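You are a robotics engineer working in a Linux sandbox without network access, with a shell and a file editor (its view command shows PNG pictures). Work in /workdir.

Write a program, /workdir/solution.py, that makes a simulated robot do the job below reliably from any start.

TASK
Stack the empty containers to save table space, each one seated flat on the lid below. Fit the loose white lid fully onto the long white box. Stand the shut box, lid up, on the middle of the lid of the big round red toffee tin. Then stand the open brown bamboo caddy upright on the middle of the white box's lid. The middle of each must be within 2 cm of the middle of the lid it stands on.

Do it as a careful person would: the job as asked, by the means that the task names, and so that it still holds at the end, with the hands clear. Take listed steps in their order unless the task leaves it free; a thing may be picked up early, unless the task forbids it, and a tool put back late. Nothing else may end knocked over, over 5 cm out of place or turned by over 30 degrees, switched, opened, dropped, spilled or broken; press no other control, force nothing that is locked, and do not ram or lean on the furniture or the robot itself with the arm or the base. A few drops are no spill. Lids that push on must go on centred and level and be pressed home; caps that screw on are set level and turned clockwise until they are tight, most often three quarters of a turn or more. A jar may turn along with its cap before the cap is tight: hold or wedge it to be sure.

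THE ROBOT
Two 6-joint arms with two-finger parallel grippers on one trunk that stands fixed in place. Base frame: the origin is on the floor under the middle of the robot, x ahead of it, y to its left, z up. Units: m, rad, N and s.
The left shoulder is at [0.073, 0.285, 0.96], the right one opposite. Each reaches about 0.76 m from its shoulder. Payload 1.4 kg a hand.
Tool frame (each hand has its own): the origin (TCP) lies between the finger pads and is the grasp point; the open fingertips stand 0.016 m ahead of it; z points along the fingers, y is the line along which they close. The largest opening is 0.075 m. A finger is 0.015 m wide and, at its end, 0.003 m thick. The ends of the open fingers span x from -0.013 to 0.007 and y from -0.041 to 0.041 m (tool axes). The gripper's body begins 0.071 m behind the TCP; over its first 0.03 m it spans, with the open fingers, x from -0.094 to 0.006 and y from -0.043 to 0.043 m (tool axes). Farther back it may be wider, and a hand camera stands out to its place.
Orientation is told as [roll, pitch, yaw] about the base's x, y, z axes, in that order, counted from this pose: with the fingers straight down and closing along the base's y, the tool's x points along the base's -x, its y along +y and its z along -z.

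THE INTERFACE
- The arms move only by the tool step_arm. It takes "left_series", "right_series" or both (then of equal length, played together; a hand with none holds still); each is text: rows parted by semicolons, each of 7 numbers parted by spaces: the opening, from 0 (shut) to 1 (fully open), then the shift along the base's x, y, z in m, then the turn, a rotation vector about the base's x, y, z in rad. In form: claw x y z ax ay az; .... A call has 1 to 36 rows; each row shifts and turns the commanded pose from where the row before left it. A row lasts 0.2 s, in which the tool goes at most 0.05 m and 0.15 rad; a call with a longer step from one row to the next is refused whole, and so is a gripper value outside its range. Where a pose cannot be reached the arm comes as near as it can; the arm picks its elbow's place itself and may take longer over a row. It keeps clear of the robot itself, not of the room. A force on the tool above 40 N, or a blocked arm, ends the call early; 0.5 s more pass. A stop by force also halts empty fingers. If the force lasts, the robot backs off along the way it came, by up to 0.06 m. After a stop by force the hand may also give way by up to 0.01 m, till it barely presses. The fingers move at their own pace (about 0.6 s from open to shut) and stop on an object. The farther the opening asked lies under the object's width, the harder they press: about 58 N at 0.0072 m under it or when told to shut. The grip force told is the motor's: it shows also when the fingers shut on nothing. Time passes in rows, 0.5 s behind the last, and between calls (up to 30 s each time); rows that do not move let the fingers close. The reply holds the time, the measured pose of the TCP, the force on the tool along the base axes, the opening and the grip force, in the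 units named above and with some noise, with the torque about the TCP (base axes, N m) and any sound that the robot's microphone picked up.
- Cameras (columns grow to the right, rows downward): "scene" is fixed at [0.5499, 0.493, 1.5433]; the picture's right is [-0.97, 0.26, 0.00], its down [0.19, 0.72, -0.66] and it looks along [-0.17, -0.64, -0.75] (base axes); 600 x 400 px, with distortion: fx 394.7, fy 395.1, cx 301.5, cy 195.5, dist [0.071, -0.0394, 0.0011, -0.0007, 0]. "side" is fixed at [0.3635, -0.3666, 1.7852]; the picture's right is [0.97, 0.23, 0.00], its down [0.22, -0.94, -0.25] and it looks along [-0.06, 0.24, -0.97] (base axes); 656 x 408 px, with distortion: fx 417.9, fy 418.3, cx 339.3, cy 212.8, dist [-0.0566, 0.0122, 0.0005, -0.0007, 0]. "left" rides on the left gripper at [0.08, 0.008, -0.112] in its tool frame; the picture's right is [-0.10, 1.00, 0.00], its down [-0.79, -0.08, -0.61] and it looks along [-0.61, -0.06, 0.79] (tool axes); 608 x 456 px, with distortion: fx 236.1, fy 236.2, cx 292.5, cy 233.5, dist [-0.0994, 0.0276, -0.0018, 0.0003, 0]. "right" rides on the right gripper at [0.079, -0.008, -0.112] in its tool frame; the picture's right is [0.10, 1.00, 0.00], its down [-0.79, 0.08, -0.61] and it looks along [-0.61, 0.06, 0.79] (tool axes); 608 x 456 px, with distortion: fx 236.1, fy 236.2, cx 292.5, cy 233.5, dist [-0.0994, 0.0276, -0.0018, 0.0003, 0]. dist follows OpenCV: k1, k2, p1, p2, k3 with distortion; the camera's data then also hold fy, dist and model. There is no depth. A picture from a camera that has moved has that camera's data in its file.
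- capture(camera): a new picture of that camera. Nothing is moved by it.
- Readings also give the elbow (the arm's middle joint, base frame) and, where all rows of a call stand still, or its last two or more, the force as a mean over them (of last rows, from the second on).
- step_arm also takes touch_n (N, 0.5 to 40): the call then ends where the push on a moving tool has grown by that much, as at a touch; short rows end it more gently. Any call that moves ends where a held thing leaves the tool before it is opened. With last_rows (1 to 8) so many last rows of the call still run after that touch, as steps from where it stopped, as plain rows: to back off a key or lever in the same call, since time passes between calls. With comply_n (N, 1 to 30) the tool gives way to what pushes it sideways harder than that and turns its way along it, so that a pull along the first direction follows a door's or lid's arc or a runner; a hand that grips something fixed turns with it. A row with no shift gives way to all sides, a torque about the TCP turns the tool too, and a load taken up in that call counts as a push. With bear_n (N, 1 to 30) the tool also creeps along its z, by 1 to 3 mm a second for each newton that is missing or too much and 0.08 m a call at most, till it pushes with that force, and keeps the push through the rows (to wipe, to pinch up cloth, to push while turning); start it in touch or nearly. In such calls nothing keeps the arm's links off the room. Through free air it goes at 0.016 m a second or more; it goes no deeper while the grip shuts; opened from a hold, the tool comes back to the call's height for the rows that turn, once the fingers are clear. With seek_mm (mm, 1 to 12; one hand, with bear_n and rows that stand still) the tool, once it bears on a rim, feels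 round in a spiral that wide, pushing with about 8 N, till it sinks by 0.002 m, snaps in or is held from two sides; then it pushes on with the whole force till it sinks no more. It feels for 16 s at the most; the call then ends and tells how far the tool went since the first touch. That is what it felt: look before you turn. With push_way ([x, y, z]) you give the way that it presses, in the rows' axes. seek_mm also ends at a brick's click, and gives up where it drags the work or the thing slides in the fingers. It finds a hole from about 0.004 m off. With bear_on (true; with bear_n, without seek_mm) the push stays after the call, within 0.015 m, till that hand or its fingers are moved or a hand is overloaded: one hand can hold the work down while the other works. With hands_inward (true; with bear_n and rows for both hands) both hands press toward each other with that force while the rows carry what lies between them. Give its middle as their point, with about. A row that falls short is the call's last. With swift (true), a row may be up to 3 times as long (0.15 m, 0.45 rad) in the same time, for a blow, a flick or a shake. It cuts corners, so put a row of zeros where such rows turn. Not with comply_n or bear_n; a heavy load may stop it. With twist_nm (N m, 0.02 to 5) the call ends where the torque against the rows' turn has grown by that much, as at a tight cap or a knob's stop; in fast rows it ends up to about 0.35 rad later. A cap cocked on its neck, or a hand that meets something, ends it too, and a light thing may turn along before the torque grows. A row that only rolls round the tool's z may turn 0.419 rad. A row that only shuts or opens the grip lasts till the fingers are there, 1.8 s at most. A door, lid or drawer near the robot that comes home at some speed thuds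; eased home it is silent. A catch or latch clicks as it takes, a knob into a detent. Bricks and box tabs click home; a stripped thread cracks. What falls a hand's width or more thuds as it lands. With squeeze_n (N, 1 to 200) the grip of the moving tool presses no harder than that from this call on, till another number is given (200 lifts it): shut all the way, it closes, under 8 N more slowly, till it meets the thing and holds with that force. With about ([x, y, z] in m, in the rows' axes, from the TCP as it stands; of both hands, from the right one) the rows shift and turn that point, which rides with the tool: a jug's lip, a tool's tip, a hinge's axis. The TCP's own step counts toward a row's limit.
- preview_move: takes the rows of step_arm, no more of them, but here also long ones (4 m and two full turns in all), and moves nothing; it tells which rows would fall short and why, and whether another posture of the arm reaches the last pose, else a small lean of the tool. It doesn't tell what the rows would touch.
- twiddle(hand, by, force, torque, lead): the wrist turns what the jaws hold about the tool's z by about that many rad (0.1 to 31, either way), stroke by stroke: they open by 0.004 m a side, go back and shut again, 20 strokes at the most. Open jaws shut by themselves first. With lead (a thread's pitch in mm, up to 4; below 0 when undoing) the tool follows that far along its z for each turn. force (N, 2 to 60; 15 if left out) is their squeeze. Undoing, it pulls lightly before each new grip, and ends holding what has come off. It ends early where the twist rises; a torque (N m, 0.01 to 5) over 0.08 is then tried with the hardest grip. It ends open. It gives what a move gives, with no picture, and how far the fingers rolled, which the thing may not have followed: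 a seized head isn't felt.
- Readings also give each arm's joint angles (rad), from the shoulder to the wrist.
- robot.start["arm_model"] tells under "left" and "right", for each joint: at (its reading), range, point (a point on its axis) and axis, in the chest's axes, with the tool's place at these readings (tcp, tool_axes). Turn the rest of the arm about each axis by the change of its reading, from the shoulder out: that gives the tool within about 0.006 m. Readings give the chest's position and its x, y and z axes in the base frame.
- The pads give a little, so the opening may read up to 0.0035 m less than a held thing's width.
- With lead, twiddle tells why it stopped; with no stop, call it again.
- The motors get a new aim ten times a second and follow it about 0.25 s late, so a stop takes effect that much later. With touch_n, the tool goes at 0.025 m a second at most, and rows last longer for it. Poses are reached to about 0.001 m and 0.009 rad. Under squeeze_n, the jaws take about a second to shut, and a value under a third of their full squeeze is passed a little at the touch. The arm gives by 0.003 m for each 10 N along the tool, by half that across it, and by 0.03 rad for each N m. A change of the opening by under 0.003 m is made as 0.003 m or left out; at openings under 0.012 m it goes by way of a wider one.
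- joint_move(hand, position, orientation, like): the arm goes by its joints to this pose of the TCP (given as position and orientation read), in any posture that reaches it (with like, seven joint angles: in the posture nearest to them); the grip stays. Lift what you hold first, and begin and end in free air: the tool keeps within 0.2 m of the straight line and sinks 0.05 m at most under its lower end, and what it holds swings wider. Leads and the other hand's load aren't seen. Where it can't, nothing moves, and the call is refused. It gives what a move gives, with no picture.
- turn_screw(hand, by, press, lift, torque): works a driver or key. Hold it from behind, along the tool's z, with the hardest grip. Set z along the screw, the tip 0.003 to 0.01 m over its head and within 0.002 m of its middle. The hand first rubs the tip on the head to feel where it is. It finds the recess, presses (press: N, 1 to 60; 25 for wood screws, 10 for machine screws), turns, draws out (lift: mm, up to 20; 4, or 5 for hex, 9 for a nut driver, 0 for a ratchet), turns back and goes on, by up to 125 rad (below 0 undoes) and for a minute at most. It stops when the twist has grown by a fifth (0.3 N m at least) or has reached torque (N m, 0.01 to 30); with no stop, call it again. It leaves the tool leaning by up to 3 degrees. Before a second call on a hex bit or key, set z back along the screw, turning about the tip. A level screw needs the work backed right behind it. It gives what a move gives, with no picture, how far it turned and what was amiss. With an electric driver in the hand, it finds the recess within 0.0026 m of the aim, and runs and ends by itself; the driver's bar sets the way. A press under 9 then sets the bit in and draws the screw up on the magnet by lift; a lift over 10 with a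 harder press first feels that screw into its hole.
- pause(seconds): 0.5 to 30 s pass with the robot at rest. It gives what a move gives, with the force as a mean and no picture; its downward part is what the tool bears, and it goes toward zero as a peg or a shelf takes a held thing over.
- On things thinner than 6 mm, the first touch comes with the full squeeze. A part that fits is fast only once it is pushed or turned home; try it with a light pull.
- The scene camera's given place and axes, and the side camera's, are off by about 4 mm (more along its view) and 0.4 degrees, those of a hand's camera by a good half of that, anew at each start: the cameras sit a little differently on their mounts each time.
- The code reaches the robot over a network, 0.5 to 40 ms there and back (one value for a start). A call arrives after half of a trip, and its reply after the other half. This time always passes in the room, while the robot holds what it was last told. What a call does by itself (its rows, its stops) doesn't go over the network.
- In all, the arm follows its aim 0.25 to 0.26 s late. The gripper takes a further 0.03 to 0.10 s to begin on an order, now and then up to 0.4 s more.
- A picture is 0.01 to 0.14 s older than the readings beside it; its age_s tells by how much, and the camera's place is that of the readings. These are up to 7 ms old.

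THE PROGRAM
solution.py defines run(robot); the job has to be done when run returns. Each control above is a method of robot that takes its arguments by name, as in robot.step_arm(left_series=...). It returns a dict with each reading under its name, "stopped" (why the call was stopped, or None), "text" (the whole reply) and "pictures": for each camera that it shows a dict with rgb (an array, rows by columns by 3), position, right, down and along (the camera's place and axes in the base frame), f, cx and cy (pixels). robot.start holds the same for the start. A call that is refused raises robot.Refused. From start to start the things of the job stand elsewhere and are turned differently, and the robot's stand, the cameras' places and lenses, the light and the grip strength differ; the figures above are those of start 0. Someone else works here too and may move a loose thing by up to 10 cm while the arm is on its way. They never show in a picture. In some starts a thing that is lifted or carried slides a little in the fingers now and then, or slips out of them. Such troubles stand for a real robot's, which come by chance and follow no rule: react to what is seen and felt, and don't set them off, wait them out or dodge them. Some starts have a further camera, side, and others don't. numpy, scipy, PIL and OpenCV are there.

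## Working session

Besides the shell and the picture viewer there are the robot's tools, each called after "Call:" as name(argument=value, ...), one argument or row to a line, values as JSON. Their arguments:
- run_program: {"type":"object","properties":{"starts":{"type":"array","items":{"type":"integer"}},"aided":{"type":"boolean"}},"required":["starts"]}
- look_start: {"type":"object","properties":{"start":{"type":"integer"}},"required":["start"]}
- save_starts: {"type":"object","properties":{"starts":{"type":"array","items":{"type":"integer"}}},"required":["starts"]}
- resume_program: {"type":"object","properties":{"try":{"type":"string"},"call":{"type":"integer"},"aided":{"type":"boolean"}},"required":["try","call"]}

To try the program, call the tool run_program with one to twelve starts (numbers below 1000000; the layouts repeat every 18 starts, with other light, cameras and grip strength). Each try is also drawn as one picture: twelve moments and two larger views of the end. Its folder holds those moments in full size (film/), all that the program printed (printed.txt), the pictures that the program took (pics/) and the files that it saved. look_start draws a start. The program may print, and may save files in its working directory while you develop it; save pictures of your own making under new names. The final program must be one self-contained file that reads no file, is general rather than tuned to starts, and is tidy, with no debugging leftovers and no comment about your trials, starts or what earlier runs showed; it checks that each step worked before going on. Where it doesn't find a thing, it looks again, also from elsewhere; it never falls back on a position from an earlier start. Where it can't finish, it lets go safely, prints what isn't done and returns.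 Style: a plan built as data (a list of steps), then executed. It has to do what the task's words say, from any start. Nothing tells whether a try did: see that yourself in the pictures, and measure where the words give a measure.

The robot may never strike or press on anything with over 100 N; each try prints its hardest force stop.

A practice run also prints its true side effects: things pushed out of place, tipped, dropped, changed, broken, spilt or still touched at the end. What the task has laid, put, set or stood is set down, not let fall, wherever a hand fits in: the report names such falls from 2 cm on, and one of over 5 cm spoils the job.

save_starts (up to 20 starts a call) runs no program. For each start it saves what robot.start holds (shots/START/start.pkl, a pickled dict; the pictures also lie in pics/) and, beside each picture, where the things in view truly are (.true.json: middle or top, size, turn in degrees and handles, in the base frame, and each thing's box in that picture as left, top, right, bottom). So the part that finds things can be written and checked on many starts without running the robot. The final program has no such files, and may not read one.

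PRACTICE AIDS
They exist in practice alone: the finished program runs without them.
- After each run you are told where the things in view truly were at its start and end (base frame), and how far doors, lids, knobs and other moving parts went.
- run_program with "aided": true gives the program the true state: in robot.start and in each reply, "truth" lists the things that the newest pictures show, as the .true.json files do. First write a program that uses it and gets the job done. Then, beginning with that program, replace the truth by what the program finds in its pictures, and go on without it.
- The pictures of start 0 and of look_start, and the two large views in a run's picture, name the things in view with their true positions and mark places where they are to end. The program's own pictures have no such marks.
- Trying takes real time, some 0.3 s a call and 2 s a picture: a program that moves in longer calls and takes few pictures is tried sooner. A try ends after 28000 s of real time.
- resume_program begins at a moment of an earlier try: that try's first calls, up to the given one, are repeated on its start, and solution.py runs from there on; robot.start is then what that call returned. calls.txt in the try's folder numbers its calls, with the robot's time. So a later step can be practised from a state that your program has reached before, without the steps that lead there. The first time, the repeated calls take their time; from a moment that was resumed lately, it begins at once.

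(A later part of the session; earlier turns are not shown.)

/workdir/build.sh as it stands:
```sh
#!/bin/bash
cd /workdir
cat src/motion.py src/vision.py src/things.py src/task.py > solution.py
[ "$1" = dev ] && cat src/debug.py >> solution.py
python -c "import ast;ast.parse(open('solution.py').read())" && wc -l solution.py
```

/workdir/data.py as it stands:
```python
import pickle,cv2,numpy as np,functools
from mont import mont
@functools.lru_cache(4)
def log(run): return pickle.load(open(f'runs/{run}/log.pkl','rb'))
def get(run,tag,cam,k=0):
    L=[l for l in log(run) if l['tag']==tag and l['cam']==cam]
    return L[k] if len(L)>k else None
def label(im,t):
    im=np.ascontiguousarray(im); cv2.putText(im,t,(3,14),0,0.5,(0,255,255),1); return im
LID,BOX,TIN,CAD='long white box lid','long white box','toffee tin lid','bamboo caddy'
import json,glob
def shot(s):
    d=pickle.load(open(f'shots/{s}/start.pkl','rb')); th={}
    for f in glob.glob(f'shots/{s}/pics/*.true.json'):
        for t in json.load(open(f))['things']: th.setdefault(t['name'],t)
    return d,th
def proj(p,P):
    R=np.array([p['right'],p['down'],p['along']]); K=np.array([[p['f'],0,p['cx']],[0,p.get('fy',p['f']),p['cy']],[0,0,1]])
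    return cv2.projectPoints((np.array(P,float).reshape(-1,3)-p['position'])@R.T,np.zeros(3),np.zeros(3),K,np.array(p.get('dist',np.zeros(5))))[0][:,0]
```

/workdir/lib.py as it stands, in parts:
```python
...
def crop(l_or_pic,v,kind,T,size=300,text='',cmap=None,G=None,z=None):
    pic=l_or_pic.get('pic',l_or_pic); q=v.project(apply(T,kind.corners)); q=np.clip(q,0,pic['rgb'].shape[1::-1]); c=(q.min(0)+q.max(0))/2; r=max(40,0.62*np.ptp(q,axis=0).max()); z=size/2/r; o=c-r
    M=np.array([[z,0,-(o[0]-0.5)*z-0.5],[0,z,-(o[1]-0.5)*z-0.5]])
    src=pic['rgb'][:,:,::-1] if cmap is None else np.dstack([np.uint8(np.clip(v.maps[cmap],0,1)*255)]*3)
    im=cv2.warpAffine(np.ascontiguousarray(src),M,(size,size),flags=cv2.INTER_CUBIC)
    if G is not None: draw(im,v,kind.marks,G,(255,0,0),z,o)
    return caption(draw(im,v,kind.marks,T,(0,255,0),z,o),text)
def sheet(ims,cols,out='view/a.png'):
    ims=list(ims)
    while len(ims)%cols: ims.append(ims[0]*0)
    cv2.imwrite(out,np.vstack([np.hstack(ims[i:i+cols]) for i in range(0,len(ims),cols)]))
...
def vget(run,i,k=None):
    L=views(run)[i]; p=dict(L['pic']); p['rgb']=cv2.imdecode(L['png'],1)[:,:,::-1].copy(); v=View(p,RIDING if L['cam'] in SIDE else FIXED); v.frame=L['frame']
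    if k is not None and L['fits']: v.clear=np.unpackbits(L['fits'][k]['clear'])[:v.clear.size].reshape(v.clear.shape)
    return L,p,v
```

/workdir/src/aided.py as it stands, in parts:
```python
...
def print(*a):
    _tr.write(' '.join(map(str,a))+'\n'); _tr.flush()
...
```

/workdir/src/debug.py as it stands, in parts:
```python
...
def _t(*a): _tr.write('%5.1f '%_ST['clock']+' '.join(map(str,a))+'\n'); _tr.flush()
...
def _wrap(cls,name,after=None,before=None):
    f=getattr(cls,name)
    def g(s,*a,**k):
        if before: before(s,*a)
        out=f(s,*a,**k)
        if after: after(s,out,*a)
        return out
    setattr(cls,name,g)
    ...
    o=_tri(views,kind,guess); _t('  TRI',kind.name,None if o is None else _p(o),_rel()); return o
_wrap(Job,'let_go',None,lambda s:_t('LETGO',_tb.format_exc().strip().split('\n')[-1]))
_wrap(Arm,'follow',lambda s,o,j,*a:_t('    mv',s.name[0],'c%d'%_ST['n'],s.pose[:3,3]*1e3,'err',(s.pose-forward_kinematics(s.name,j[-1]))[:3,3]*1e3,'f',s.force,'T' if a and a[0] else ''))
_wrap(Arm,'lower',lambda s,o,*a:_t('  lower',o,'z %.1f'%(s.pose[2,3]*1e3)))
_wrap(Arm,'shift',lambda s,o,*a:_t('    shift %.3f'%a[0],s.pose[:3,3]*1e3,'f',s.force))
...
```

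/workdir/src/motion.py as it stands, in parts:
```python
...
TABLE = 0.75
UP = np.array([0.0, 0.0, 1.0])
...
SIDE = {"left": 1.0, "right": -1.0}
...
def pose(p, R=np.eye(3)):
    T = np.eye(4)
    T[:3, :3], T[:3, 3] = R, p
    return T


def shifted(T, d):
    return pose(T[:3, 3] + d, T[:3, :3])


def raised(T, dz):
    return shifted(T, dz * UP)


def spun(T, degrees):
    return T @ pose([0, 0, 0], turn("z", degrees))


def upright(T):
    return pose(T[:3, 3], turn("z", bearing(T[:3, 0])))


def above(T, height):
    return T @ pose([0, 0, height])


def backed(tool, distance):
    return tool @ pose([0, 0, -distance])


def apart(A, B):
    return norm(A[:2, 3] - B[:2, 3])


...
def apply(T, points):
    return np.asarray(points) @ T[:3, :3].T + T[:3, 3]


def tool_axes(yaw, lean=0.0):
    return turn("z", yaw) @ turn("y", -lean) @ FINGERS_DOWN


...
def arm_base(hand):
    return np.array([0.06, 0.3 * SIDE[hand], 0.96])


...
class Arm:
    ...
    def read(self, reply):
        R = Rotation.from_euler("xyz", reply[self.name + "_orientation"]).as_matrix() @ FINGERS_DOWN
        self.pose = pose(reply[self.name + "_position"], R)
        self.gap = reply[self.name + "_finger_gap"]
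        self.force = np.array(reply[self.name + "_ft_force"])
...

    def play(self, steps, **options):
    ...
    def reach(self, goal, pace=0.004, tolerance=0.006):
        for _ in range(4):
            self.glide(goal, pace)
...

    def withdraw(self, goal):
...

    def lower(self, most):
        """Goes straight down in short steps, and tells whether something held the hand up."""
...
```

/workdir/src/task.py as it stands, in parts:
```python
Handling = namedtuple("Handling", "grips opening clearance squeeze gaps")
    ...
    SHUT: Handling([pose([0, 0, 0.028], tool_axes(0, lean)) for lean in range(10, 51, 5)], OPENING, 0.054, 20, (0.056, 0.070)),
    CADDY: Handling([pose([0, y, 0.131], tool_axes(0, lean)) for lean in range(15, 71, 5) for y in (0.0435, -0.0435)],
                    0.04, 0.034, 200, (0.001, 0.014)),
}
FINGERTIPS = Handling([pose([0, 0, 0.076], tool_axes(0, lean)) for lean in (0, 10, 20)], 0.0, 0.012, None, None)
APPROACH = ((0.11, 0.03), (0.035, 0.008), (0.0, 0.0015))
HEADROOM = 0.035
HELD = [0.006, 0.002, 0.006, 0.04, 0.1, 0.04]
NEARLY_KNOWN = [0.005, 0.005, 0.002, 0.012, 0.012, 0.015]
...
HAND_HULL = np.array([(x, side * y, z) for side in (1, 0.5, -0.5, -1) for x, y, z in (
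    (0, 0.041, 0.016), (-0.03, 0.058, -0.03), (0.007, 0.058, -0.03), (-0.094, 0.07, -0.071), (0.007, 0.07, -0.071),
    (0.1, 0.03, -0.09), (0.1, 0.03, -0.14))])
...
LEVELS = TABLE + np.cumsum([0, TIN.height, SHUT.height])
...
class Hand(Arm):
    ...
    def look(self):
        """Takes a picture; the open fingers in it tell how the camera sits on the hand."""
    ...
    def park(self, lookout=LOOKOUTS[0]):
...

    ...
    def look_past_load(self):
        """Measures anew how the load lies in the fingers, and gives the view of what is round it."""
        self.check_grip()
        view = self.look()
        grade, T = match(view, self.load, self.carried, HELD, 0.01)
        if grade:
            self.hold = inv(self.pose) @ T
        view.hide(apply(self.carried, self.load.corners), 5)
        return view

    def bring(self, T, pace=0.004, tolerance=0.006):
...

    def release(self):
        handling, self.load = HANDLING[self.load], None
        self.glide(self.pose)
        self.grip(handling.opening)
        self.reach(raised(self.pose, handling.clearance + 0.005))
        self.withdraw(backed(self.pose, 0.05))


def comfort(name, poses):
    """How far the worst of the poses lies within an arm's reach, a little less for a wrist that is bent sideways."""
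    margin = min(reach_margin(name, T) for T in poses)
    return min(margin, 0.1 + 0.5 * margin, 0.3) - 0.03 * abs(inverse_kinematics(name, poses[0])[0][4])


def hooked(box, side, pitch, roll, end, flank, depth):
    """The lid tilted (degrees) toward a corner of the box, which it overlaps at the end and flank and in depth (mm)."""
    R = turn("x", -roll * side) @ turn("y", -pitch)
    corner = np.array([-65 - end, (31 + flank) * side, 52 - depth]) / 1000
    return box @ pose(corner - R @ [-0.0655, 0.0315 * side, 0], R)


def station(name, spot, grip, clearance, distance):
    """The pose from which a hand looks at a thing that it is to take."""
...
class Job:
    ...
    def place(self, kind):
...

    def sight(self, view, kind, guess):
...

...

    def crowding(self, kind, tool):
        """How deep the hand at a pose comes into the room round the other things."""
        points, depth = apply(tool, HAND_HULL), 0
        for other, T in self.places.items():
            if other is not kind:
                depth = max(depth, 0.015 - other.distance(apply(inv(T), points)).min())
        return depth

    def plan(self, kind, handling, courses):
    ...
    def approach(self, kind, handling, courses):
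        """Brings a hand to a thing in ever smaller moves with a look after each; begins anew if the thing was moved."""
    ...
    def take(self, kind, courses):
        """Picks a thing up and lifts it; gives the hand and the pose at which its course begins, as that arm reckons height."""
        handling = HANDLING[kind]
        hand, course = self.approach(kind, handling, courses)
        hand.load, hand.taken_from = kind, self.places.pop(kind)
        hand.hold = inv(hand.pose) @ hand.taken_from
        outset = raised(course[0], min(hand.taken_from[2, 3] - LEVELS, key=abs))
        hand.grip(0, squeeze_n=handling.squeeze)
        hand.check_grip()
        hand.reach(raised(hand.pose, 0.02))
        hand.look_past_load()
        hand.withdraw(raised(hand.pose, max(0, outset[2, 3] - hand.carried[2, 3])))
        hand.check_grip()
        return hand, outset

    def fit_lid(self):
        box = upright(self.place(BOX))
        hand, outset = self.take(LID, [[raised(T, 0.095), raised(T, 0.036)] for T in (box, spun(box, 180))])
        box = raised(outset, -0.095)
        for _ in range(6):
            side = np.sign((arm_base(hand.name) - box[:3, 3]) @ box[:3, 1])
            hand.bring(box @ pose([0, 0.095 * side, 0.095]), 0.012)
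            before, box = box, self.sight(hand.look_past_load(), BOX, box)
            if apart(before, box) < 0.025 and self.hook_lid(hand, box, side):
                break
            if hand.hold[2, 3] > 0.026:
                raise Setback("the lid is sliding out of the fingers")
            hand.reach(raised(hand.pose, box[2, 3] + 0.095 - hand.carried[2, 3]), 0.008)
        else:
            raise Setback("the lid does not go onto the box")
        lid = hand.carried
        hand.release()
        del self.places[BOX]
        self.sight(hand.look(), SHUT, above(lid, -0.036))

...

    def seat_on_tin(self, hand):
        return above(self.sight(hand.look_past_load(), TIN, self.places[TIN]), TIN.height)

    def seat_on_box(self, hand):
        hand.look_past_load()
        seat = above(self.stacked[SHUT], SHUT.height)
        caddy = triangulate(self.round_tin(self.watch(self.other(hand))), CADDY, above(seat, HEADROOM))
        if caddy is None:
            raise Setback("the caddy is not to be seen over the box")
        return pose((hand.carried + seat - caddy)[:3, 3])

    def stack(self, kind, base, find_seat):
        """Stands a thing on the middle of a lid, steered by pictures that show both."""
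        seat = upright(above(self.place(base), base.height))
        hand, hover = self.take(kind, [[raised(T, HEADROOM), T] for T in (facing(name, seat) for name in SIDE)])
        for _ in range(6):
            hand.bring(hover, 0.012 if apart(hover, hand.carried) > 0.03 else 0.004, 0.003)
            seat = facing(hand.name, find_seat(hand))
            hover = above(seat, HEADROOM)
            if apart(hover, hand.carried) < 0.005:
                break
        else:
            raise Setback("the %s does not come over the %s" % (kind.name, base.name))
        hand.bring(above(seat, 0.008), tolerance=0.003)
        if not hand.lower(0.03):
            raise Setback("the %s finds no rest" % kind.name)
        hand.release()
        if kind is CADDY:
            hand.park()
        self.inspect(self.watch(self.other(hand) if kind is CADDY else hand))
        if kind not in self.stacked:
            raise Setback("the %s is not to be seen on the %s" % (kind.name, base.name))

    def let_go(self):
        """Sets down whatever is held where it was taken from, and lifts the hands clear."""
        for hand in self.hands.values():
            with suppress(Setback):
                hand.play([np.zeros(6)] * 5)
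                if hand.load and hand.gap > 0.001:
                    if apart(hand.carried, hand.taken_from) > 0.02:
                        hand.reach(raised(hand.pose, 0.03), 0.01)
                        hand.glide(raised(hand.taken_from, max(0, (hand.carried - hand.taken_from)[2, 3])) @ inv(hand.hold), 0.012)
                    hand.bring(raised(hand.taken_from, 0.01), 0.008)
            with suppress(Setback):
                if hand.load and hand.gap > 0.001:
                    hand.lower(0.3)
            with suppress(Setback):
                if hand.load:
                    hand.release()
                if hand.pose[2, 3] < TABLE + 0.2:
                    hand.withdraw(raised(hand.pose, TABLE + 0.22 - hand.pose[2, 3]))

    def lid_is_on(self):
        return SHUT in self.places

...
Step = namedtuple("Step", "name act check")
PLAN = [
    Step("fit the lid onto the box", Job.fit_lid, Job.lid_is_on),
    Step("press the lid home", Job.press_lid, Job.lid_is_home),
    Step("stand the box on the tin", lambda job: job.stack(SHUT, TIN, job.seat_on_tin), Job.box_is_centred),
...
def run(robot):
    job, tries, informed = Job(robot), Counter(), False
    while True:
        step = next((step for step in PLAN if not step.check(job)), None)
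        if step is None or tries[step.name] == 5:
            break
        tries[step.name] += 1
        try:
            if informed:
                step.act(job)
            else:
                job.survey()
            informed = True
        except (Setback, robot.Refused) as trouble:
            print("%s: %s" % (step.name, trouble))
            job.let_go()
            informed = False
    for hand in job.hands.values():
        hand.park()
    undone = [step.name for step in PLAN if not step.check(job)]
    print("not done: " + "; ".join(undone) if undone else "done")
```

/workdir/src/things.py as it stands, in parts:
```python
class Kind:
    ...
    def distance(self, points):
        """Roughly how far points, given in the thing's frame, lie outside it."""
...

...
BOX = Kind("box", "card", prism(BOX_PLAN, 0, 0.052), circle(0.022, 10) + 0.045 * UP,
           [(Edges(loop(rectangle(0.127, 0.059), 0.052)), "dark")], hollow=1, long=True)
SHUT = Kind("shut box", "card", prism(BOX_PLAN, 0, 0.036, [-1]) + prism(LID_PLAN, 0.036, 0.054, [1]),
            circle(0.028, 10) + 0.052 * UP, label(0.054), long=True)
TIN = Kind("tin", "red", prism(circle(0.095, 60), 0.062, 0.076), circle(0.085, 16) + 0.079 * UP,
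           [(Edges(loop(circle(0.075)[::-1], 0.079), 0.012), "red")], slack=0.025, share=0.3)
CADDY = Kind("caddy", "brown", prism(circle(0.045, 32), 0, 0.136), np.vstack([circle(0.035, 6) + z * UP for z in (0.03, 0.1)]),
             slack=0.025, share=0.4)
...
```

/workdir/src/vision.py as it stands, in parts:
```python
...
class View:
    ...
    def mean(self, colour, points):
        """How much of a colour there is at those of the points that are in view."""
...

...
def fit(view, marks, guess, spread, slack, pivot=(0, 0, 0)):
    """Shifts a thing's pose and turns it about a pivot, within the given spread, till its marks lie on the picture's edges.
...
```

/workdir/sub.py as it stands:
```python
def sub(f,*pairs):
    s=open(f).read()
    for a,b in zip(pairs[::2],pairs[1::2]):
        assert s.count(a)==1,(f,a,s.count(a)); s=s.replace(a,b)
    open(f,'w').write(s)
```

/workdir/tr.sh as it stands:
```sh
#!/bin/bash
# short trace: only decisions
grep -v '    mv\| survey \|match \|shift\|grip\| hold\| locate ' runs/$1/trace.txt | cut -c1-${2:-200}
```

View /workdir/view/a.png

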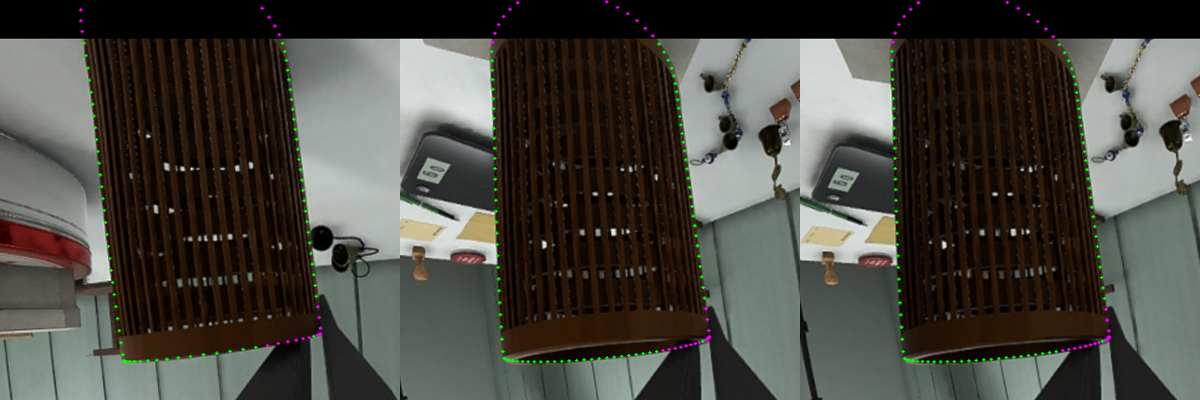

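```bash
cd /workdir && python - <<'E'
from sub import sub
sub('src/task.py',
'''[pose([0, y, 0.131], tool_axes(0, lean)) for lean in range(15, 71, 5) for y in (0.0435, -0.0435)],
                    0.04, 0.034, 200, (0.001, 0.014)),''',
'''[pose([0.004, y, 0.124], tool_axes(0, lean)) for lean in range(15, 71, 5) for y in (0.0435, -0.0435)],
                    0.04, 0.041, 25, (0.001, 0.016)),''',
'''APPROACH = (''','''RAKE = Handling([pose([0, 0, 0.085], tool_axes(90, lean)) for lean in (25, 35, 45)], 0.06, 0.012, None, None)
APPROACH = (''',
'HELD = [0.006, 0.002, 0.006, 0.04, 0.1, 0.04]','HELD = [0.006, 0.002, 0.006, 0.05, 0.15, 0.05]',
'self.carried, HELD, 0.01)','self.carried, HELD, pivot=inv(self.hold)[:3, 3])',
'''        self.withdraw(backed(self.pose, 0.05))
''','''        self.withdraw(backed(self.pose, 0.05))

    @property
    def laden(self):
        return self.load is not None and self.gap > 0.001

    def carry_back(self):
        if apart(self.carried, self.taken_from) > 0.02:
            self.withdraw(raised(self.pose, 0.03))
            self.bring(raised(self.taken_from, max(0.03, (self.carried - self.taken_from)[2, 3])), 0.012)
        self.bring(raised(self.taken_from, 0.012), 0.008)

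    def clear_away(self):
        if self.pose[2, 3] < TABLE + 0.2:
            self.withdraw(raised(self.pose, TABLE + 0.22 - self.pose[2, 3]))
        self.park()
''',
'''        outset = raised(course[0], min(hand.taken_from[2, 3] - LEVELS, key=abs))
''','''        outset = raised(course[0], min(hand.taken_from[2, 3] - LEVELS, key=abs)) @ inv(upright(hand.taken_from)) @ hand.taken_from
''',
'gives the hand and the pose at which its course begins, as that arm reckons height.','gives the hand and the first pose of its course, in that arm\'s reckoning of height and plumb.',
'''    def fit_lid(self):''','''    def overreach(self):
        """Gives the box, open or shut, and how far it can usefully be drawn in across its width."""
        kind = BOX if BOX in self.places else SHUT
        if kind not in self.places or kind in self.stacked:
            return kind, 0
        box = self.places[kind]
        inward = min(((arm_base(name) - box[:3, 3]) @ box[:3, :2] for name in SIDE), key=norm)
        if norm(inward) < 0.475 or abs(inward[1]) < abs(inward[0]):
            return kind, 0
        for length in np.arange(0, norm(inward) - 0.435, 0.005):
            if self.gap_to_others(kind, apply(box, kind.coarse.points + [0, length * np.sign(inward[1]), 0])) < 0.025:
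                break
        return kind, length

    def draw_box_in(self):
        """Reaches over the box with slanted fingers and draws it in by its far edge."""
        kind, length = self.overreach()
        box = upright(self.place(kind))
        hand, _ = self.approach(kind, RAKE, [[T @ pose([0, 0.055, z]) for z in (0, -0.032)] for T in (box, spun(box, 180))])
        outward = upright(self.places[kind])[:3, 1]
        outward *= np.sign(outward @ hand.pose[:3, 2])
        for move in (0.055 * outward, -0.032 * UP, -(length + 0.014) * outward, 0.012 * outward, 0.04 * UP):
            hand.reach(shifted(hand.pose, move))
        hand.withdraw(backed(raised(hand.pose, 0.03), 0.08))
        self.sight(hand.look(), kind, shifted(self.places[kind], -length * outward))

    def fit_lid(self):''',
'''    def crowding(self, kind, tool):
        """How deep the hand at a pose comes into the room round the other things."""
        points, depth = apply(tool, HAND_HULL), 0
        for other, T in self.places.items():
            if other is not kind:
                depth = max(depth, 0.015 - other.distance(apply(inv(T), points)).min())
        return depth
''','''    def gap_to_others(self, kind, points):
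        return min((other.distance(apply(inv(T), points)).min() for other, T in self.places.items() if other is not kind), default=1)

    def crowding(self, kind, tool):
        """How deep the hand at a pose comes into the room round the other things."""
        return max(0, 0.015 - self.gap_to_others(kind, apply(tool, HAND_HULL)))
''',
'''    def seat_on_tin(self, hand):
        return above(self.sight(hand.look_past_load(), TIN, self.places[TIN]), TIN.height)

    def seat_on_box(self, hand):
''','''    def seat_on_tin(self, hand, hover):
        return above(self.sight(hand.look_past_load(), TIN, above(hover, -HEADROOM - TIN.height)), TIN.height)

    def seat_on_box(self, hand, hover):
''',
'''        return pose((hand.carried + seat - caddy)[:3, 3])
''','''        middle = above(hand.carried, CADDY.height / 2) + seat - caddy
        return above(pose(middle[:3, 3], hover[:3, :3]), -CADDY.height / 2)
''',
'find_seat(hand))','find_seat(hand, hover))',
'''        hand.bring(above(seat, 0.008), tolerance=0.003)
        if not hand.lower(0.03):''','''        hand.bring(above(seat, 0.011), tolerance=0.003)
        if not hand.lower(0.035):''',
'''        if kind is CADDY:
            hand.park()
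        self.inspect''','''        if kind is CADDY:
            hand.park()
        else:
            self.stacked[kind] = pose([0, 0, 0], upright(seat)[:3, :3])
        self.inspect''',
'''        hand.load, hand.taken_from = kind, self.places.pop(kind)
''','''        hand.load, hand.taken_from = kind, self.places.pop(kind)
        self.stacked.pop(kind, None)
''',
'''    def lid_is_on(self):''','''    def box_is_near(self):
        return self.overreach()[1] < 0.015

    def lid_is_on(self):''',
'''PLAN = [
''','''PLAN = [
    Step("draw the box within reach", Job.draw_box_in, Job.box_is_near),
''',
'''    for hand in job.hands.values():
        hand.park()
    undone''','''    job.let_go()
    undone''')
s=open('src/task.py').read()
a=s.index('    def let_go(self):'); b=s.index('    def box_is_near')
s=s[:a]+'''    def let_go(self):
        """Parks the empty hands; a thing that is still held is first set down where it was taken from."""
        for hand in sorted(self.hands.values(), key=lambda hand: hand.laden):
            if hand.load:
                persist(lambda: hand.play([np.zeros(6)] * 5))
                if hand.laden:
                    persist(hand.carry_back)
                if hand.laden:
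                    persist(lambda: hand.lower(0.3))
                with suppress(Setback):
                    hand.release()
            persist(hand.clear_away)

'''+s[b:]
s=s.replace('''def comfort(name, poses):''','''def persist(action):
    """Tries a move up to three times and puts up with its failing."""
    for _ in range(3):
        with suppress(Setback):
            return action()


def comfort(name, poses):''')
open('src/task.py','w').write(s)
sub('src/debug.py',"_wrap(Job,'let_go',None,lambda s:_t('LETGO',_tb.format_exc().strip().split('\\n')[-1]))","_wrap(Job,'let_go',None,lambda s:_t('LETGO',_tb.format_exc().strip().split('\\n')[-1].replace('<run_path>.Setback','')))\n_wrap(Job,'draw_box_in',lambda s,o:_t('DRAWN',s.overreach()[1]))")
E
./build.sh dev
```

```text
1039 solution.py
```

Call:
run_program(
  starts=[4,14,17,6,7,8],
  aided=true,
)

```text
start 4: the program ran to its end; ended at 240 s after 181 calls; force stops 0; side effects: none; picture: runs/021_start4/film.png
truly, at the start (base frame, m): long white box middle [0.57, -0.34, 0.776], turned -90.0 degrees; toffee tin lid middle [0.6, -0.05, 0.82], turned -90.0 degrees; bamboo caddy middle [0.396, 0.131, 0.818], turned -172.0 degrees; long white box lid middle [0.42, -0.23, 0.759], turned -90.0 degrees; toffee tin middle [0.6, -0.05, 0.788], turned -90.0 degrees
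truly, at the end (base frame, m): long white box middle [0.606, -0.046, 0.855], turned 28.0 degrees; toffee tin lid middle [0.6, -0.05, 0.82], turned -90.0 degrees; bamboo caddy middle [0.603, -0.047, 0.952], turned 161.0 degrees; long white box lid middle [0.605, -0.046, 0.875], turned 28.0 degrees
truly, parts that move: postal scale tare button slides from 0 (shut) to 2 (open) mm: -0 at the start, -0 to -0 on the way, -0 at the end; small chain bell turns from 0 (shut) to 360 (open) degrees: -0.2 at the start, -0.2 to -0.2 on the way, -0.2 at the end; medium chain bell turns from 0 (shut) to 360 (open) degrees: -1.3 at the start, -1.3 to -1.3 on the way, -1.3 at the end; tiny chain bell turns from 0 (shut) to 360 (open) degrees: 0 at the start, 0 to 0 on the way, 0 at the end; large chain bell turns from 0 (shut) to 360 (open) degrees: 0.3 at the start, 0.3 to 0.3 on the way, 0.3 at the end; small chain bell clapper turns from -26 (shut) to 26 (open) degrees: 0 at the start, 0 to 0 on the way, 0 at the end; medium chain bell clapper turns from -25 (shut) to 25 (open) degrees: 0 at the start, 0 to 0 on the way, 0 at the end; tiny string bell turns from 0 (shut) to 360 (open) degrees: 0.1 at the start, 0.1 to 0.1 on the way, 0.1 at the end
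done

start 14: the program ran to its end; ended at 198 s after 146 calls; force stops 0; side effects: none; picture: runs/021_start14/film.png
truly, at the start (base frame, m): long white box middle [0.537, -0.357, 0.776], turned -90.0 degrees; toffee tin lid middle [0.6, 0.0, 0.82], turned -90.0 degrees; bamboo caddy middle [0.556, 0.181, 0.818], turned -141.0 degrees; long white box lid middle [0.42, -0.18, 0.759], turned -90.0 degrees; toffee tin middle [0.6, 0.0, 0.788], turned -90.0 degrees
truly, at the end (base frame, m): long white box middle [0.605, 0.0, 0.855], turned 27.0 degrees; toffee tin lid middle [0.6, 0.0, 0.82], turned -90.0 degrees; bamboo caddy middle [0.601, 0.0, 0.952], turned -156.0 degrees; long white box lid middle [0.606, 0.0, 0.875], turned 27.0 degrees
truly, parts that move: postal scale tare button slides from 0 (shut) to 2 (open) mm: -0 at the start, -0 to -0 on the way, -0 at the end; small chain bell clapper turns from -26 (shut) to 26 (open) degrees: 0 at the start, 0 to 0 on the way, 0 at the end; tiny chain bell turns from 0 (shut) to 360 (open) degrees: 0 at the start, 0 to 0 on the way, 0 at the end; small chain bell turns from 0 (shut) to 360 (open) degrees: -0.2 at the start, -0.2 to -0.2 on the way, -0.2 at the end; tiny string bell turns from 0 (shut) to 360 (open) degrees: 0.1 at the start, 0.1 to 0.1 on the way, 0.1 at the end; medium chain bell turns from 0 (shut) to 360 (open) degrees: -1.3 at the start, -1.3 to -1.3 on the way, -1.3 at the end; large chain bell turns from 0 (shut) to 360 (open) degrees: 0.3 at the start, 0.3 to 0.3 on the way, 0.3 at the end; small string bell turns from 0 (shut) to 360 (open) degrees: -3 at the start, -3 to -3 on the way, -3 at the end
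done

start 17: the program ran to its end; ended at 209 s after 155 calls; force stops 0; side effects: none; picture: runs/021_start17/film.png
truly, at the start (base frame, m): long white box middle [0.526, -0.383, 0.776], turned -90.0 degrees; toffee tin lid middle [0.55, -0.05, 0.82], turned -90.0 degrees; bamboo caddy middle [0.544, 0.176, 0.818], turned 156.0 degrees; long white box lid middle [0.37, -0.23, 0.759], turned -90.0 degrees; toffee tin middle [0.55, -0.05, 0.788], turned -90.0 degrees
truly, at the end (base frame, m): long white box middle [0.561, -0.047, 0.855], turned 31.0 degrees; toffee tin lid middle [0.55, -0.05, 0.82], turned -90.0 degrees; bamboo caddy middle [0.554, -0.053, 0.951], turned 137.0 degrees; long white box lid middle [0.561, -0.047, 0.874], turned 31.0 degrees; postal scale tare button middle [0.594, -0.485, 0.769], slid to -0.0 (shut 0.0, open 0.002); toffee tin middle [0.55, -0.05, 0.788], turned -90.0 degrees
truly, parts that move: postal scale tare button slides from 0 (shut) to 2 (open) mm: -0 at the start, -0 to -0 on the way, -0 at the end; small chain bell clapper turns from -26 (shut) to 26 (open) degrees: 0 at the start, 0 to 0 on the way, 0 at the end; small chain bell turns from 0 (shut) to 360 (open) degrees: -0.2 at the start, -0.2 to -0.2 on the way, -0.2 at the end; tiny chain bell turns from 0 (shut) to 360 (open) degrees: 0 at the start, 0 to 0 on the way, 0 at the end; medium chain bell clapper turns from -25 (shut) to 25 (open) degrees: 0 at the start, 0 to 0 on the way, 0 at the end; medium chain bell turns from 0 (shut) to 360 (open) degrees: -1.3 at the start, -1.3 to -1.3 on the way, -1.3 at the end; large chain bell turns from 0 (shut) to 360 (open) degrees: 0.3 at the start, 0.3 to 0.3 on the way, 0.3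 at the end; tiny string bell turns from 0 (shut) to 360 (open) degrees: 0.1 at the start, 0.1 to 0.1 on the way, 0.1 at the end
done

start 6: the program ran to its end; ended at 174 s after 140 calls; force stops 0; side effects: none; picture: runs/021_start6/film.png
truly, at the start (base frame, m): long white box middle [0.42, -0.246, 0.776], turned -90.0 degrees; toffee tin lid middle [0.5, 0.05, 0.82], turned -90.0 degrees; bamboo caddy middle [0.449, 0.288, 0.818], turned -97.0 degrees; long white box lid middle [0.32, -0.13, 0.759], turned -90.0 degrees; toffee tin middle [0.5, 0.05, 0.788], turned -90.0 degrees; postal scale tare button middle [0.544, -0.385, 0.769], slid to -0.0 (shut 0.0, open 0.002); postal scale middle [0.63, -0.33, 0.759], turned -90.0 degrees; pen middle [0.565, -0.475, 0.755], turned -30.0 degrees; tiny chain bell middle [0.675, 0.117, 0.756], turned to 0.0 degrees (shut 0.0, open 360.0); tiny string bell middle [0.663, 0.254, 0.761], turned to 0.1 degrees (shut 0.0, open 360.0)
truly, at the end (base frame, m): long white box middle [0.505, 0.055, 0.855], turned -143.0 degrees; toffee tin lid middle [0.5, 0.05, 0.82], turned -90.0 degrees; bamboo caddy middle [0.501, 0.054, 0.951], turned -120.0 degrees; long white box lid middle [0.505, 0.055, 0.874], turned -143.0 degrees; postal scale tare button middle [0.544, -0.385, 0.769], slid to -0.0 (shut 0.0, open 0.002); toffee tin middle [0.5, 0.05, 0.788], turned -90.0 degrees; pen middle [0.565, -0.475, 0.755], turned -30.0 degrees; postal scale middle [0.63, -0.33, 0.759], turned -90.0 degrees
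truly, parts that move: postal scale tare button slides from 0 (shut) to 2 (open) mm: -0 at the start, -0 to -0 on the way, -0 at the end; tiny chain bell turns from 0 (shut) to 360 (open) degrees: 0 at the start, 0 to 0 on the way, 0 at the end; tiny string bell turns from 0 (shut) to 360 (open) degrees: 0.1 at the start, 0.1 to 0.1 on the way, 0.1 at the end; small chain bell clapper turns from -26 (shut) to 26 (open) degrees: 0 at the start, 0 to 0 on the way, 0 at the end; small chain bell turns from 0 (shut) to 360 (open) degrees: -0.2 at the start, -0.2 to -0.2 on the way, -0.2 at the end; medium chain bell clapper turns from -25 (shut) to 25 (open) degrees: 0 at the start, 0 to 0 on the way, 0 at the end; medium chain bell turns from 0 (shut) to 360 (open) degrees: -1.3 at the start, -1.3 to -1.3 on the way, -1.3 at the end; mini cow bell clip jaw turns from 0 (shut) to 32 (open) degrees: -0 at the start, -0 to -0 on the way, -0 at the end
done

start 7: the program ran to its end; ended at 197 s after 155 calls; force stops 0; side effects: none; picture: runs/021_start7/film.png
truly, at the start (base frame, m): long white box middle [0.449, -0.323, 0.776], turned -90.0 degrees; toffee tin lid middle [0.55, -0.05, 0.82], turned -90.0 degrees; bamboo caddy middle [0.353, 0.187, 0.818], turned -145.0 degrees; long white box lid middle [0.37, -0.23, 0.759], turned -90.0 degrees; toffee tin middle [0.55, -0.05, 0.788], turned -90.0 degrees
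truly, at the end (base frame, m): long white box middle [0.553, -0.044, 0.855], turned -151.0 degrees; toffee tin lid middle [0.55, -0.05, 0.82], turned -90.0 degrees; bamboo caddy middle [0.556, -0.043, 0.951], turned -170.0 degrees; long white box lid middle [0.553, -0.044, 0.874], turned -151.0 degrees; postal scale tare button middle [0.594, -0.485, 0.769], slid to -0.0 (shut 0.0, open 0.002); toffee tin middle [0.55, -0.05, 0.788], turned -90.0 degrees
truly, parts that move: postal scale tare button slides from 0 (shut) to 2 (open) mm: -0 at the start, -0 to -0 on the way, -0 at the end; small chain bell clapper turns from -26 (shut) to 26 (open) degrees: 0 at the start, 0 to 0 on the way, 0 at the end; tiny chain bell turns from 0 (shut) to 360 (open) degrees: 0 at the start, 0 to 0 on the way, 0 at the end; small chain bell turns from 0 (shut) to 360 (open) degrees: -0.2 at the start, -0.2 to -0.2 on the way, -0.2 at the end; medium chain bell clapper turns from -25 (shut) to 25 (open) degrees: 0 at the start, 0 to 0 on the way, 0 at the end; medium chain bell turns from 0 (shut) to 360 (open) degrees: -1.3 at the start, -1.3 to -1.3 on the way, -1.3 at the end; tiny string bell turns from 0 (shut) to 360 (open) degrees: 0.1 at the start, 0.1 to 0.1 on the way, 0.1 at the end; mini cow bell clip jaw turns from 0 (shut) to 32 (open) degrees: -0 at the start, -0 to -0 on the way, -0 at the end
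done

start 8: the program ran to its end; ended at 173 s after 132 calls; force stops 0; side effects: none; picture: runs/021_start8/film.png
truly, at the start (base frame, m): long white box middle [0.472, -0.326, 0.776], turned -90.0 degrees; toffee tin lid middle [0.55, 0.0, 0.82], turned -90.0 degrees; bamboo caddy middle [0.369, 0.261, 0.818], turned -134.0 degrees; long white box lid middle [0.37, -0.18, 0.759], turned -90.0 degrees; toffee tin middle [0.55, 0.0, 0.788], turned -90.0 degrees; postal scale tare button middle [0.594, -0.435, 0.769], slid to -0.0 (shut 0.0, open 0.002)
truly, at the end (base frame, m): long white box middle [0.472, -0.326, 0.776], turned -90.0 degrees; toffee tin lid middle [0.55, 0.0, 0.82], turned -90.0 degrees; bamboo caddy middle [0.369, 0.261, 0.818], turned -134.0 degrees; long white box lid middle [0.372, -0.179, 0.759], turned -87.0 degrees; postal scale tare button middle [0.594, -0.435, 0.769], slid to -0.0 (shut 0.0, open 0.002)
truly, parts that move: postal scale tare button slides from 0 (shut) to 2 (open) mm: -0 at the start, -0 to -0 on the way, -0 at the end; small chain bell clapper turns from -26 (shut) to 26 (open) degrees: 0 at the start, 0 to 0 on the way, 0 at the end; tiny chain bell turns from 0 (shut) to 360 (open) degrees: 0 at the start, 0 to 0 on the way, 0 at the end; small chain bell turns from 0 (shut) to 360 (open) degrees: -0.2 at the start, -0.2 to -0.2 on the way, -0.2 at the end
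fit the lid onto the box: the lid does not go onto the box
fit the lid onto the box: the lid does not go onto the box
not done: fit the lid onto the box; press the lid home; stand the box on the tin; stand the caddy on the box
```

```bash
cd /workdir && ./tr.sh 021_start8 150 | head -30; grep -v '    mv\|grip' runs/021_start8/trace.txt | sed -n 12,50p | cut -c1-150; for s in 4 14 17 6 7; do echo == $s; ./tr.sh 021_start$s 130 | grep -v 'TRI\|SURVEY'; done
```

```text
  5.3 SURVEY None {'tin': '[548.1  -5.7 749.2] y-7.7 t0.0', 'caddy': '[368.5 259.9 749.3] y-8.4 t0.1', 'box': '[ 472.3 -329.8  746.6] y90.5 t0.1', 'li
  5.3 PLAN lid right lean 0 y0.000 [ 367.7 -184.7  750.9] y90.3 t0.0 -> [ 472.3 -329.8  841.6] y90.5 t0.0 margins 0.96 [0.51, 0.51]
 33.7 HOOK False depth vs first look -27.8
 39.4 HOOK False depth vs first look -26.7
 45.2 HOOK False depth vs first look -29.1
 50.9 HOOK False depth vs first look -26.6
 56.9 HOOK False depth vs first look -26.8
 62.8 HOOK False depth vs first look -26.2
 64.0 LETGO : the lid does not go onto the box
 78.4   lower True z 769.0
 91.3 SURVEY None {'tin': '[548.1  -5.7 749.2] y-7.7 t0.0', 'caddy': '[368.4 260.1 749.4] y-8.5 t0.1', 'box': '[ 472.7 -329.9  747.4] y90.2 t0.1', 'li
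 91.3 PLAN lid right lean 0 y0.000 [ 371.2 -182.6  748.8] y91.2 t0.0 -> [ 472.7 -329.9  842.4] y90.2 t0.0 margins 0.95 [0.51, 0.52]
117.1 HOOK False depth vs first look -27.2
122.8 HOOK False depth vs first look -28.5
128.4 HOOK False depth vs first look -28.0
134.1 HOOK False depth vs first look -28.9
139.7 HOOK False depth vs first look -27.1
145.2 HOOK False depth vs first look -27.6
146.2 LETGO : the lid does not go onto the box
160.7   lower True z 769.3
172.8 SURVEY None {'tin': '[548.1  -5.7 749.2] y-7.8 t0.0', 'caddy': '[368.6 259.7 749.3] y-8.7 t0.1', 'box': '[ 472.7 -330.1  747.4] y90.3 t0.0', 'li
172.8 LETGO NoneType: None
172.8 END cpu 19 calls 132
  5.3   #0 scene survey lid g0.97 [ 370.4 -185.   748.8] y91.0 t0.1 d  TRUE [ 370. -180.  759.] y-90 t0
  5.3   #1 side survey lid g0.97 [ 367.7 -184.7  750.9] y90.3 t0.0 d  TRUE [ 370. -180.  759.] y-90 t0
  5.3   #3 right survey lid g1.00 [ 375.3 -171.   750.3] y96.3 t1.0 d  TRUE [ 370. -180.  759.] y-90 t0
  5.3 SURVEY None {'tin': '[548.1  -5.7 749.2] y-7.7 t0.0', 'caddy': '[368.5 259.9 749.3] y-8.4 t0.1', 'box': '[ 472.3 -329.8  746.6] y90.5 t0.1', 'li
  5.3 PLAN lid right lean 0 y0.000 [ 367.7 -184.7  750.9] y90.3 t0.0 -> [ 472.3 -329.8  841.6] y90.5 t0.0 margins 0.96 [0.51, 0.51]
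 12.5   #4 right locate lid g1.00 [ 374.4 -168.7  751.5] y95.9 t1.2 d [ 6.6 16.   0.6] TRUE [ 370. -180.  759.] y-90 t0
 14.6   #5 right locate lid g1.00 [ 374.7 -170.   750.6] y95.6 t1.8 d [ 0.3 -1.3 -0.9] TRUE [ 370. -180.  759.] y-90 t0
 17.4   #6 right locate lid g0.99 [ 374.  -172.1  750.4] y95.5 t1.9 d [-0.7 -2.1 -0.2] TRUE [ 370. -180.  759.] y-90 t0
 18.3   #7 right locate lid g1.00 [ 374.1 -172.2  751.1] y95.3 t1.6 d [ 0.1 -0.2  0.8] TRUE [ 370. -180.  759.] y-90 t0
 19.2   #8 right locate lid g1.00 [ 373.5 -171.8  750.4] y95.5 t1.7 d [-0.6  0.4 -0.7] TRUE [ 370. -180.  759.] y-90 t0
 25.4   #9 right match lid g0.79 [ 371.8 -172.4  767.6] y95.5 t2.4 d [-0.4 -0.  -2. ] TRUE [ 369. -181.  778.] y-90 t0
 25.4   hold lid [-1.1  0.2 18.9] [ 0.6 -0.3 -0. ] gap 0.0644
 30.9   #10 right match lid g0.71 [ 375.  -330.9  841.9] y90.8 t2.6 d [ 0.3 -0.   0.8] TRUE [ 370. -333.  851.] y-95 t1
 30.9   hold lid [-1.1 -0.1 18.2] [ 1.4  0.1 -0.3] gap 0.0644
 30.9   #10 right locate box g0.78 [ 478.5 -313.1  752.1] y95.3 t1.3 d [ 6.2 16.7  5.1] TRUE [ 472. -326.  776.] y-90 t0
 33.7   #11 right match lid g0.63 [ 468.1 -298.2  831.8] y97.0 t16.5 d [-0.2  0.  -0.3] TRUE [ 460. -304.  839.] y-89 t14
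 33.7   hold lid [-1.   0.1 18.5] [ 0.9  0.2 -0. ] gap 0.0644
 33.7   #11 right match box g0.00 [ 481.2 -317.3  754.4] y95.3 t0.8 d [ 2.8 -4.2  2.3] TRUE [ 472. -326.  776.] y-90 t0
 33.7 HOOK False depth vs first look -27.8
 36.8   #12 right match lid g0.71 [ 385.4 -323.   849.5] y95.5 t3.0 d [ 0.4 -0.1  0.8] TRUE [ 380. -327.  858.] y-90 t2
 36.8   hold lid [-1.  -0.3 17.7] [ 1.9 -0.1 -0.1] gap 0.0644
 36.8   #12 right locate box g0.70 [ 478.3 -312.8  753. ] y95.4 t0.5 d [-0.2  0.3  0.9] TRUE [ 472. -326.  776.] y-90 t0
 39.4   #13 right match lid g0.63 [ 467.5 -299.   831.7] y96.5 t15.2 d [-0.1  0.3 -0.6] TRUE [ 460. -303.  838.] y-89 t12
 39.4   hold lid [-1.2 -0.  18.3] [ 1.5 -0.1  0.1] gap 0.0644
 39.4   #13 right match box g0.00 [ 480.6 -316.6  755. ] y95.5 t0.2 d [ 2.3 -3.8  2. ] TRUE [ 472. -326.  776.] y-90 t0
 39.4 HOOK False depth vs first look -26.7
 42.7   #14 right match lid g0.78 [ 383.2 -320.7  849.1] y95.4 t1.4 d [ 0.2 -0.2  0.3] TRUE [ 378. -324.  858.] y-90 t3
 42.7   hold lid [-1.  -0.3 18. ] [ 2. -0.  0.] gap 0.0644
 42.7   #14 right locate box g0.81 [ 479.9 -311.9  752. ] y95.4 t1.4 d [ 1.7  0.9 -1.1] TRUE [ 472. -326.  776.] y-90 t0
 45.2   #15 right match lid g0.57 [ 469.1 -297.5  833. ] y97.2 t17.4 d [-0.   0.2  0.2] TRUE [ 461. -301.  839.] y-88 t13
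 45.2   hold lid [-1.2 -0.3 17.8] [ 2.3 -0.5  0.2] gap 0.0644
 45.2   #15 right match box g0.00 [ 481.6 -317.5  754.4] y95.4 t1.3 d [ 1.7 -5.6  2.4] TRUE [ 472. -326.  776.] y-90 t0
 45.2 HOOK False depth vs first look -29.1
 48.4   #16 right match lid g0.75 [ 383.5 -320.7  847.2] y95.3 t2.2 d [ 0.3 -0.2  0.5] TRUE [ 378. -325.  856.] y-90 t3
 48.4   hold lid [-1.  -0.6 17.3] [ 3.  -0.6  0.2] gap 0.0644
 48.4   #16 right locate box g0.78 [ 478.  -312.1  751.6] y95.4 t0.9 d [-1.9 -0.1 -0.4] TRUE [ 472. -326.  776.] y-90 t0
 50.9   #17 right match lid g0.52 [ 468.2 -297.7  830.1] y97.1 t16.0 d [-0.2  0.2 -0.1] TRUE [ 460. -302.  837.] y-88 t12
 50.9   hold lid [-1.2 -0.5 17.5] [ 2.6 -0.7  0.3] gap 0.0644
 50.9   #17 right match box g0.00 [ 481.1 -315.5  753.7] y95.4 t0.9 d [ 3.1 -3.5  2.1] TRUE [ 472. -326.  776.] y-90 t0
== 4
  5.5 PLAN box right lean 35 y0.000 [ 564.6 -348.4  749.1] y-89.3 t0.0 -> [ 619.6 -347.7  749.1] y-89.3 t0.0 margins 1.19 [0.65, 0
 47.7 PLAN lid right lean 0 y0.000 [ 402.9 -234.2  748.6] y89.4 t0.0 -> [ 522.1 -334.5  848.8] y88.6 t0.0 margins 0.81 [0.34, 0.53
 93.4   lower True z 803.9
 93.4 HOOK True depth vs first look 15.6
 99.1 PLAN shut box right lean 0 y0.000 [ 524.9 -335.2  753.7] y88.8 t0.0 -> [ 524.9 -335.2  753.7] y88.8 t0.0 margins 0.45 [0.45]
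121.7 !! ['heard: snap'] None
124.2   lower True z 820.6
126.6 PLAN shut box right lean 35 y0.000 [ 525.8 -333.   754.1] y-91.2 t0.0 -> [585.3 -53.4 861.8] y25.2 t0.0 margins 0.39 [0.33, 
170.6   lower True z 874.3
180.5 INSPECT {'shut box': '[ 2.2  3.  -4.3] y28.9 t0.0'} TRUE [ 5.  4. 35.] [-204.  181.   -2.]
180.5 PLAN caddy right lean 55 y-0.043 [377.  129.3 749.2] y44.2 t0.0 -> [590.4 -48.3 918.8] y25.4 t0.0 margins 1.31 [0.4, 0.58]
225.7   lower True z 1028.9
236.8 INSPECT {'shut box': '[ 2.2  3.  -4.3] y28.9 t0.0', 'caddy': '[ 5.4  3.8 54.1] y30.3 t0.4'} TRUE [ 6.  4. 35.] [  3.   3. 13
236.8 LETGO NoneType: None
239.9 END cpu 12 calls 181
== 14
  5.3 PLAN lid right lean 0 y0.000 [ 408.  -176.2  748. ] y90.4 t0.0 -> [ 525.8 -354.8  842.1] y90.0 t0.0 margins 0.88 [0.35, 0.47
 53.4   lower True z 804.6
 53.4 HOOK True depth vs first look 8.2
 60.9 PLAN shut box right lean 25 y0.000 [ 543.3 -354.2  751.1] y-88.3 t0.0 -> [ 598.3 -352.5  751.1] y-88.3 t0.0 margins 0.96 [0.
 84.5 !! ['heard: snap'] None
 89.9 PLAN shut box right lean 45 y0.000 [ 489.8 -360.1  748.8] y-88.5 t0.0 -> [593.4  -0.2 862.3] y29.3 t0.0 margins 0.44 [0.44, 
133.8   lower True z 857.7
143.7 INSPECT {'shut box': '[4.1 0.2 0.3] y29.0 t0.0'} TRUE [ 5.  1. 35.] [-44. 181.  -2.]
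143.7 PLAN caddy left lean 60 y-0.043 [548.9 184.  748.5] y-18.9 t0.0 -> [592.9   6.2 915.1] y-28.9 t0.0 margins 0.86 [0.44, 0.6]
182.9   lower True z 1017.1
194.7 INSPECT {'shut box': '[4.1 0.2 0.3] y29.0 t0.0', 'caddy': '[ 1.1  0.3 59. ] y30.1 t0.2'} TRUE [ 5.  0. 35.] [  1.   0. 132.]
194.7 LETGO NoneType: None
197.7 END cpu 13 calls 146
== 17
  5.9 PLAN lid right lean 0 y0.000 [ 357.  -232.7  749.2] y89.7 t0.0 -> [ 512.1 -388.9  842.4] y89.5 t0.0 margins 0.81 [0.39, 0.4]
 59.9 !! ['heard: snap'] None
 59.9   lower True z 815.5
 59.9 HOOK True depth vs first look 16.3
 66.7 PLAN shut box right lean 25 y0.000 [ 541.8 -386.1  757.9] y-92.5 t0.0 -> [ 596.8 -388.5  757.9] y-92.5 t0.0 margins 0.91 [0.
 95.3 PLAN shut box right lean 30 y0.000 [ 506.7 -378.7  754.7] y-92.4 t0.0 -> [551.1 -48.8 863.3] y27.1 t0.0 margins 0.53 [0.39, 
143.6   lower True z 861.0
153.4 INSPECT {'shut box': '[ 1.3  2.  -4.6] y29.6 t0.1'} TRUE [ 7.  6. 35.] [ -6. 226.  -2.]
153.4 PLAN caddy left lean 60 y-0.043 [547.3 177.6 747.3] y-22.1 t0.0 -> [544.6 -47.5 918.4] y-35.6 t0.0 margins 0.84 [0.53, 0.7]
194.5   lower True z 1026.1
206.1 INSPECT {'shut box': '[ 1.3  2.  -4.6] y29.6 t0.1', 'caddy': '[ 3.3 -2.9 56. ] y22.7 t0.3'} TRUE [11.  3. 35.] [  4.  -3. 13
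206.1 LETGO NoneType: None
208.7 END cpu 12 calls 155
== 6
  5.1 PLAN lid right lean 0 y0.000 [ 319.1 -128.8  748.7] y89.7 t0.0 -> [ 416.1 -249.   839.1] y91.1 t0.0 margins 0.99 [0.61, 0.73
 54.6 !! ['heard: snap'] None
 56.0   lower True z 800.6
 56.0 HOOK True depth vs first look 17.7
 63.1 PLAN shut box right lean 30 y0.000 [ 436.3 -232.   751.8] y91.7 t0.0 -> [498.6  44.2 862.7] y38.1 t0.0 margins 0.52 [0.33, 0
107.3   lower True z 867.0
117.3 INSPECT {'shut box': '[ 2.3  2.6 -3.9] y36.9 t0.1'} TRUE [ 5.  5. 35.] [-51. 238.  -2.]
117.3 PLAN caddy left lean 40 y-0.043 [445.4 282.5 746.4] y-9.4 t0.0 -> [504.7  49.  919.3] y-29.4 t0.0 margins 0.55 [0.38, 0.58]
159.6   lower True z 1004.3
170.9 INSPECT {'shut box': '[ 2.3  2.6 -3.9] y36.9 t0.1', 'caddy': '[ 0.8  3.1 55.5] y37.3 t0.3'} TRUE [ 5.  5. 35.] [  1.   4. 13
170.9 LETGO NoneType: None
173.8 END cpu 11 calls 140
== 7
  5.7 PLAN lid right lean 0 y0.000 [ 371.4 -235.   750.7] y90.2 t0.0 -> [ 449.1 -334.7  840.6] y90.1 t0.0 margins 0.82 [0.51, 0.51
 58.6   lower True z 801.2
 58.6 HOOK True depth vs first look 16.9
 64.5 PLAN shut box right lean 0 y0.000 [ 458.  -311.5  750.2] y87.4 t0.0 -> [ 458.  -311.5  750.2] y87.4 t0.0 margins 0.61 [0.61]
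 87.1 !! ['heard: snap'] None
 87.1   lower True z 817.2
 89.6 PLAN shut box right lean 30 y0.000 [ 457.3 -311.6  749.5] y87.4 t0.0 -> [552.9 -47.1 863. ] y27.2 t0.0 margins 0.38 [0.36, 0
126.7   lower True z 858.6
136.6 INSPECT {'shut box': '[ 1.8  4.2 -0. ] y29.0 t0.0'} TRUE [ 2.  5. 35.] [-197.  237.   -2.]
136.6 PLAN caddy right lean 50 y-0.043 [355.3 192.7 748.3] y47.9 t0.0 -> [553.  -53.2 914.8] y26.6 t0.0 margins 1.07 [0.5, 0.7]
183.7   lower True z 1011.9
194.3 INSPECT {'shut box': '[ 1.8  4.2 -0. ] y29.0 t0.0', 'caddy': '[ 6.4  7.8 56.6] y32.8 t0.2'} TRUE [ 3.  6. 35.] [  6.   7. 13
194.3 LETGO NoneType: None
197.4 END cpu 13 calls 155
```

```bash
cd /workdir && python - <<'E'
from lib import *
ims=[]
for run,i in (('021_start8',10),('021_start8',11),('021_start8',13)):
    L,p,v=vget(run,i,1); f=L['fits'][1]
    T,sup=fit(v,BOX.marks,f['guess'],[0.005, 0.005, 0.002, 0.012, 0.012, 0.015],0.012)
    print(sup,v.mean('dark',apply(T,BOX.probes)),v.mean('print',apply(T,BOX.core)))
    ims.append([crop(p,v,BOX,f['T'],400,f"{run[-1]}#{i} {f['grade']:.2f}",m,G=f['guess'] if m is None else None) for m in (None,'card','dark')])
sheet([r[j] for r in ims[:2] for j in range(3) ],3)
E
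```

```text
[(81, 13.971574783325195), (68, 8.608617782592773)] 0.4955206 0.0
[(40, 21.198482513427734), (19, 7.0)] nan 0.0
[(39, 15.225886344909668), (18, 6.0)] nan 0.0
```

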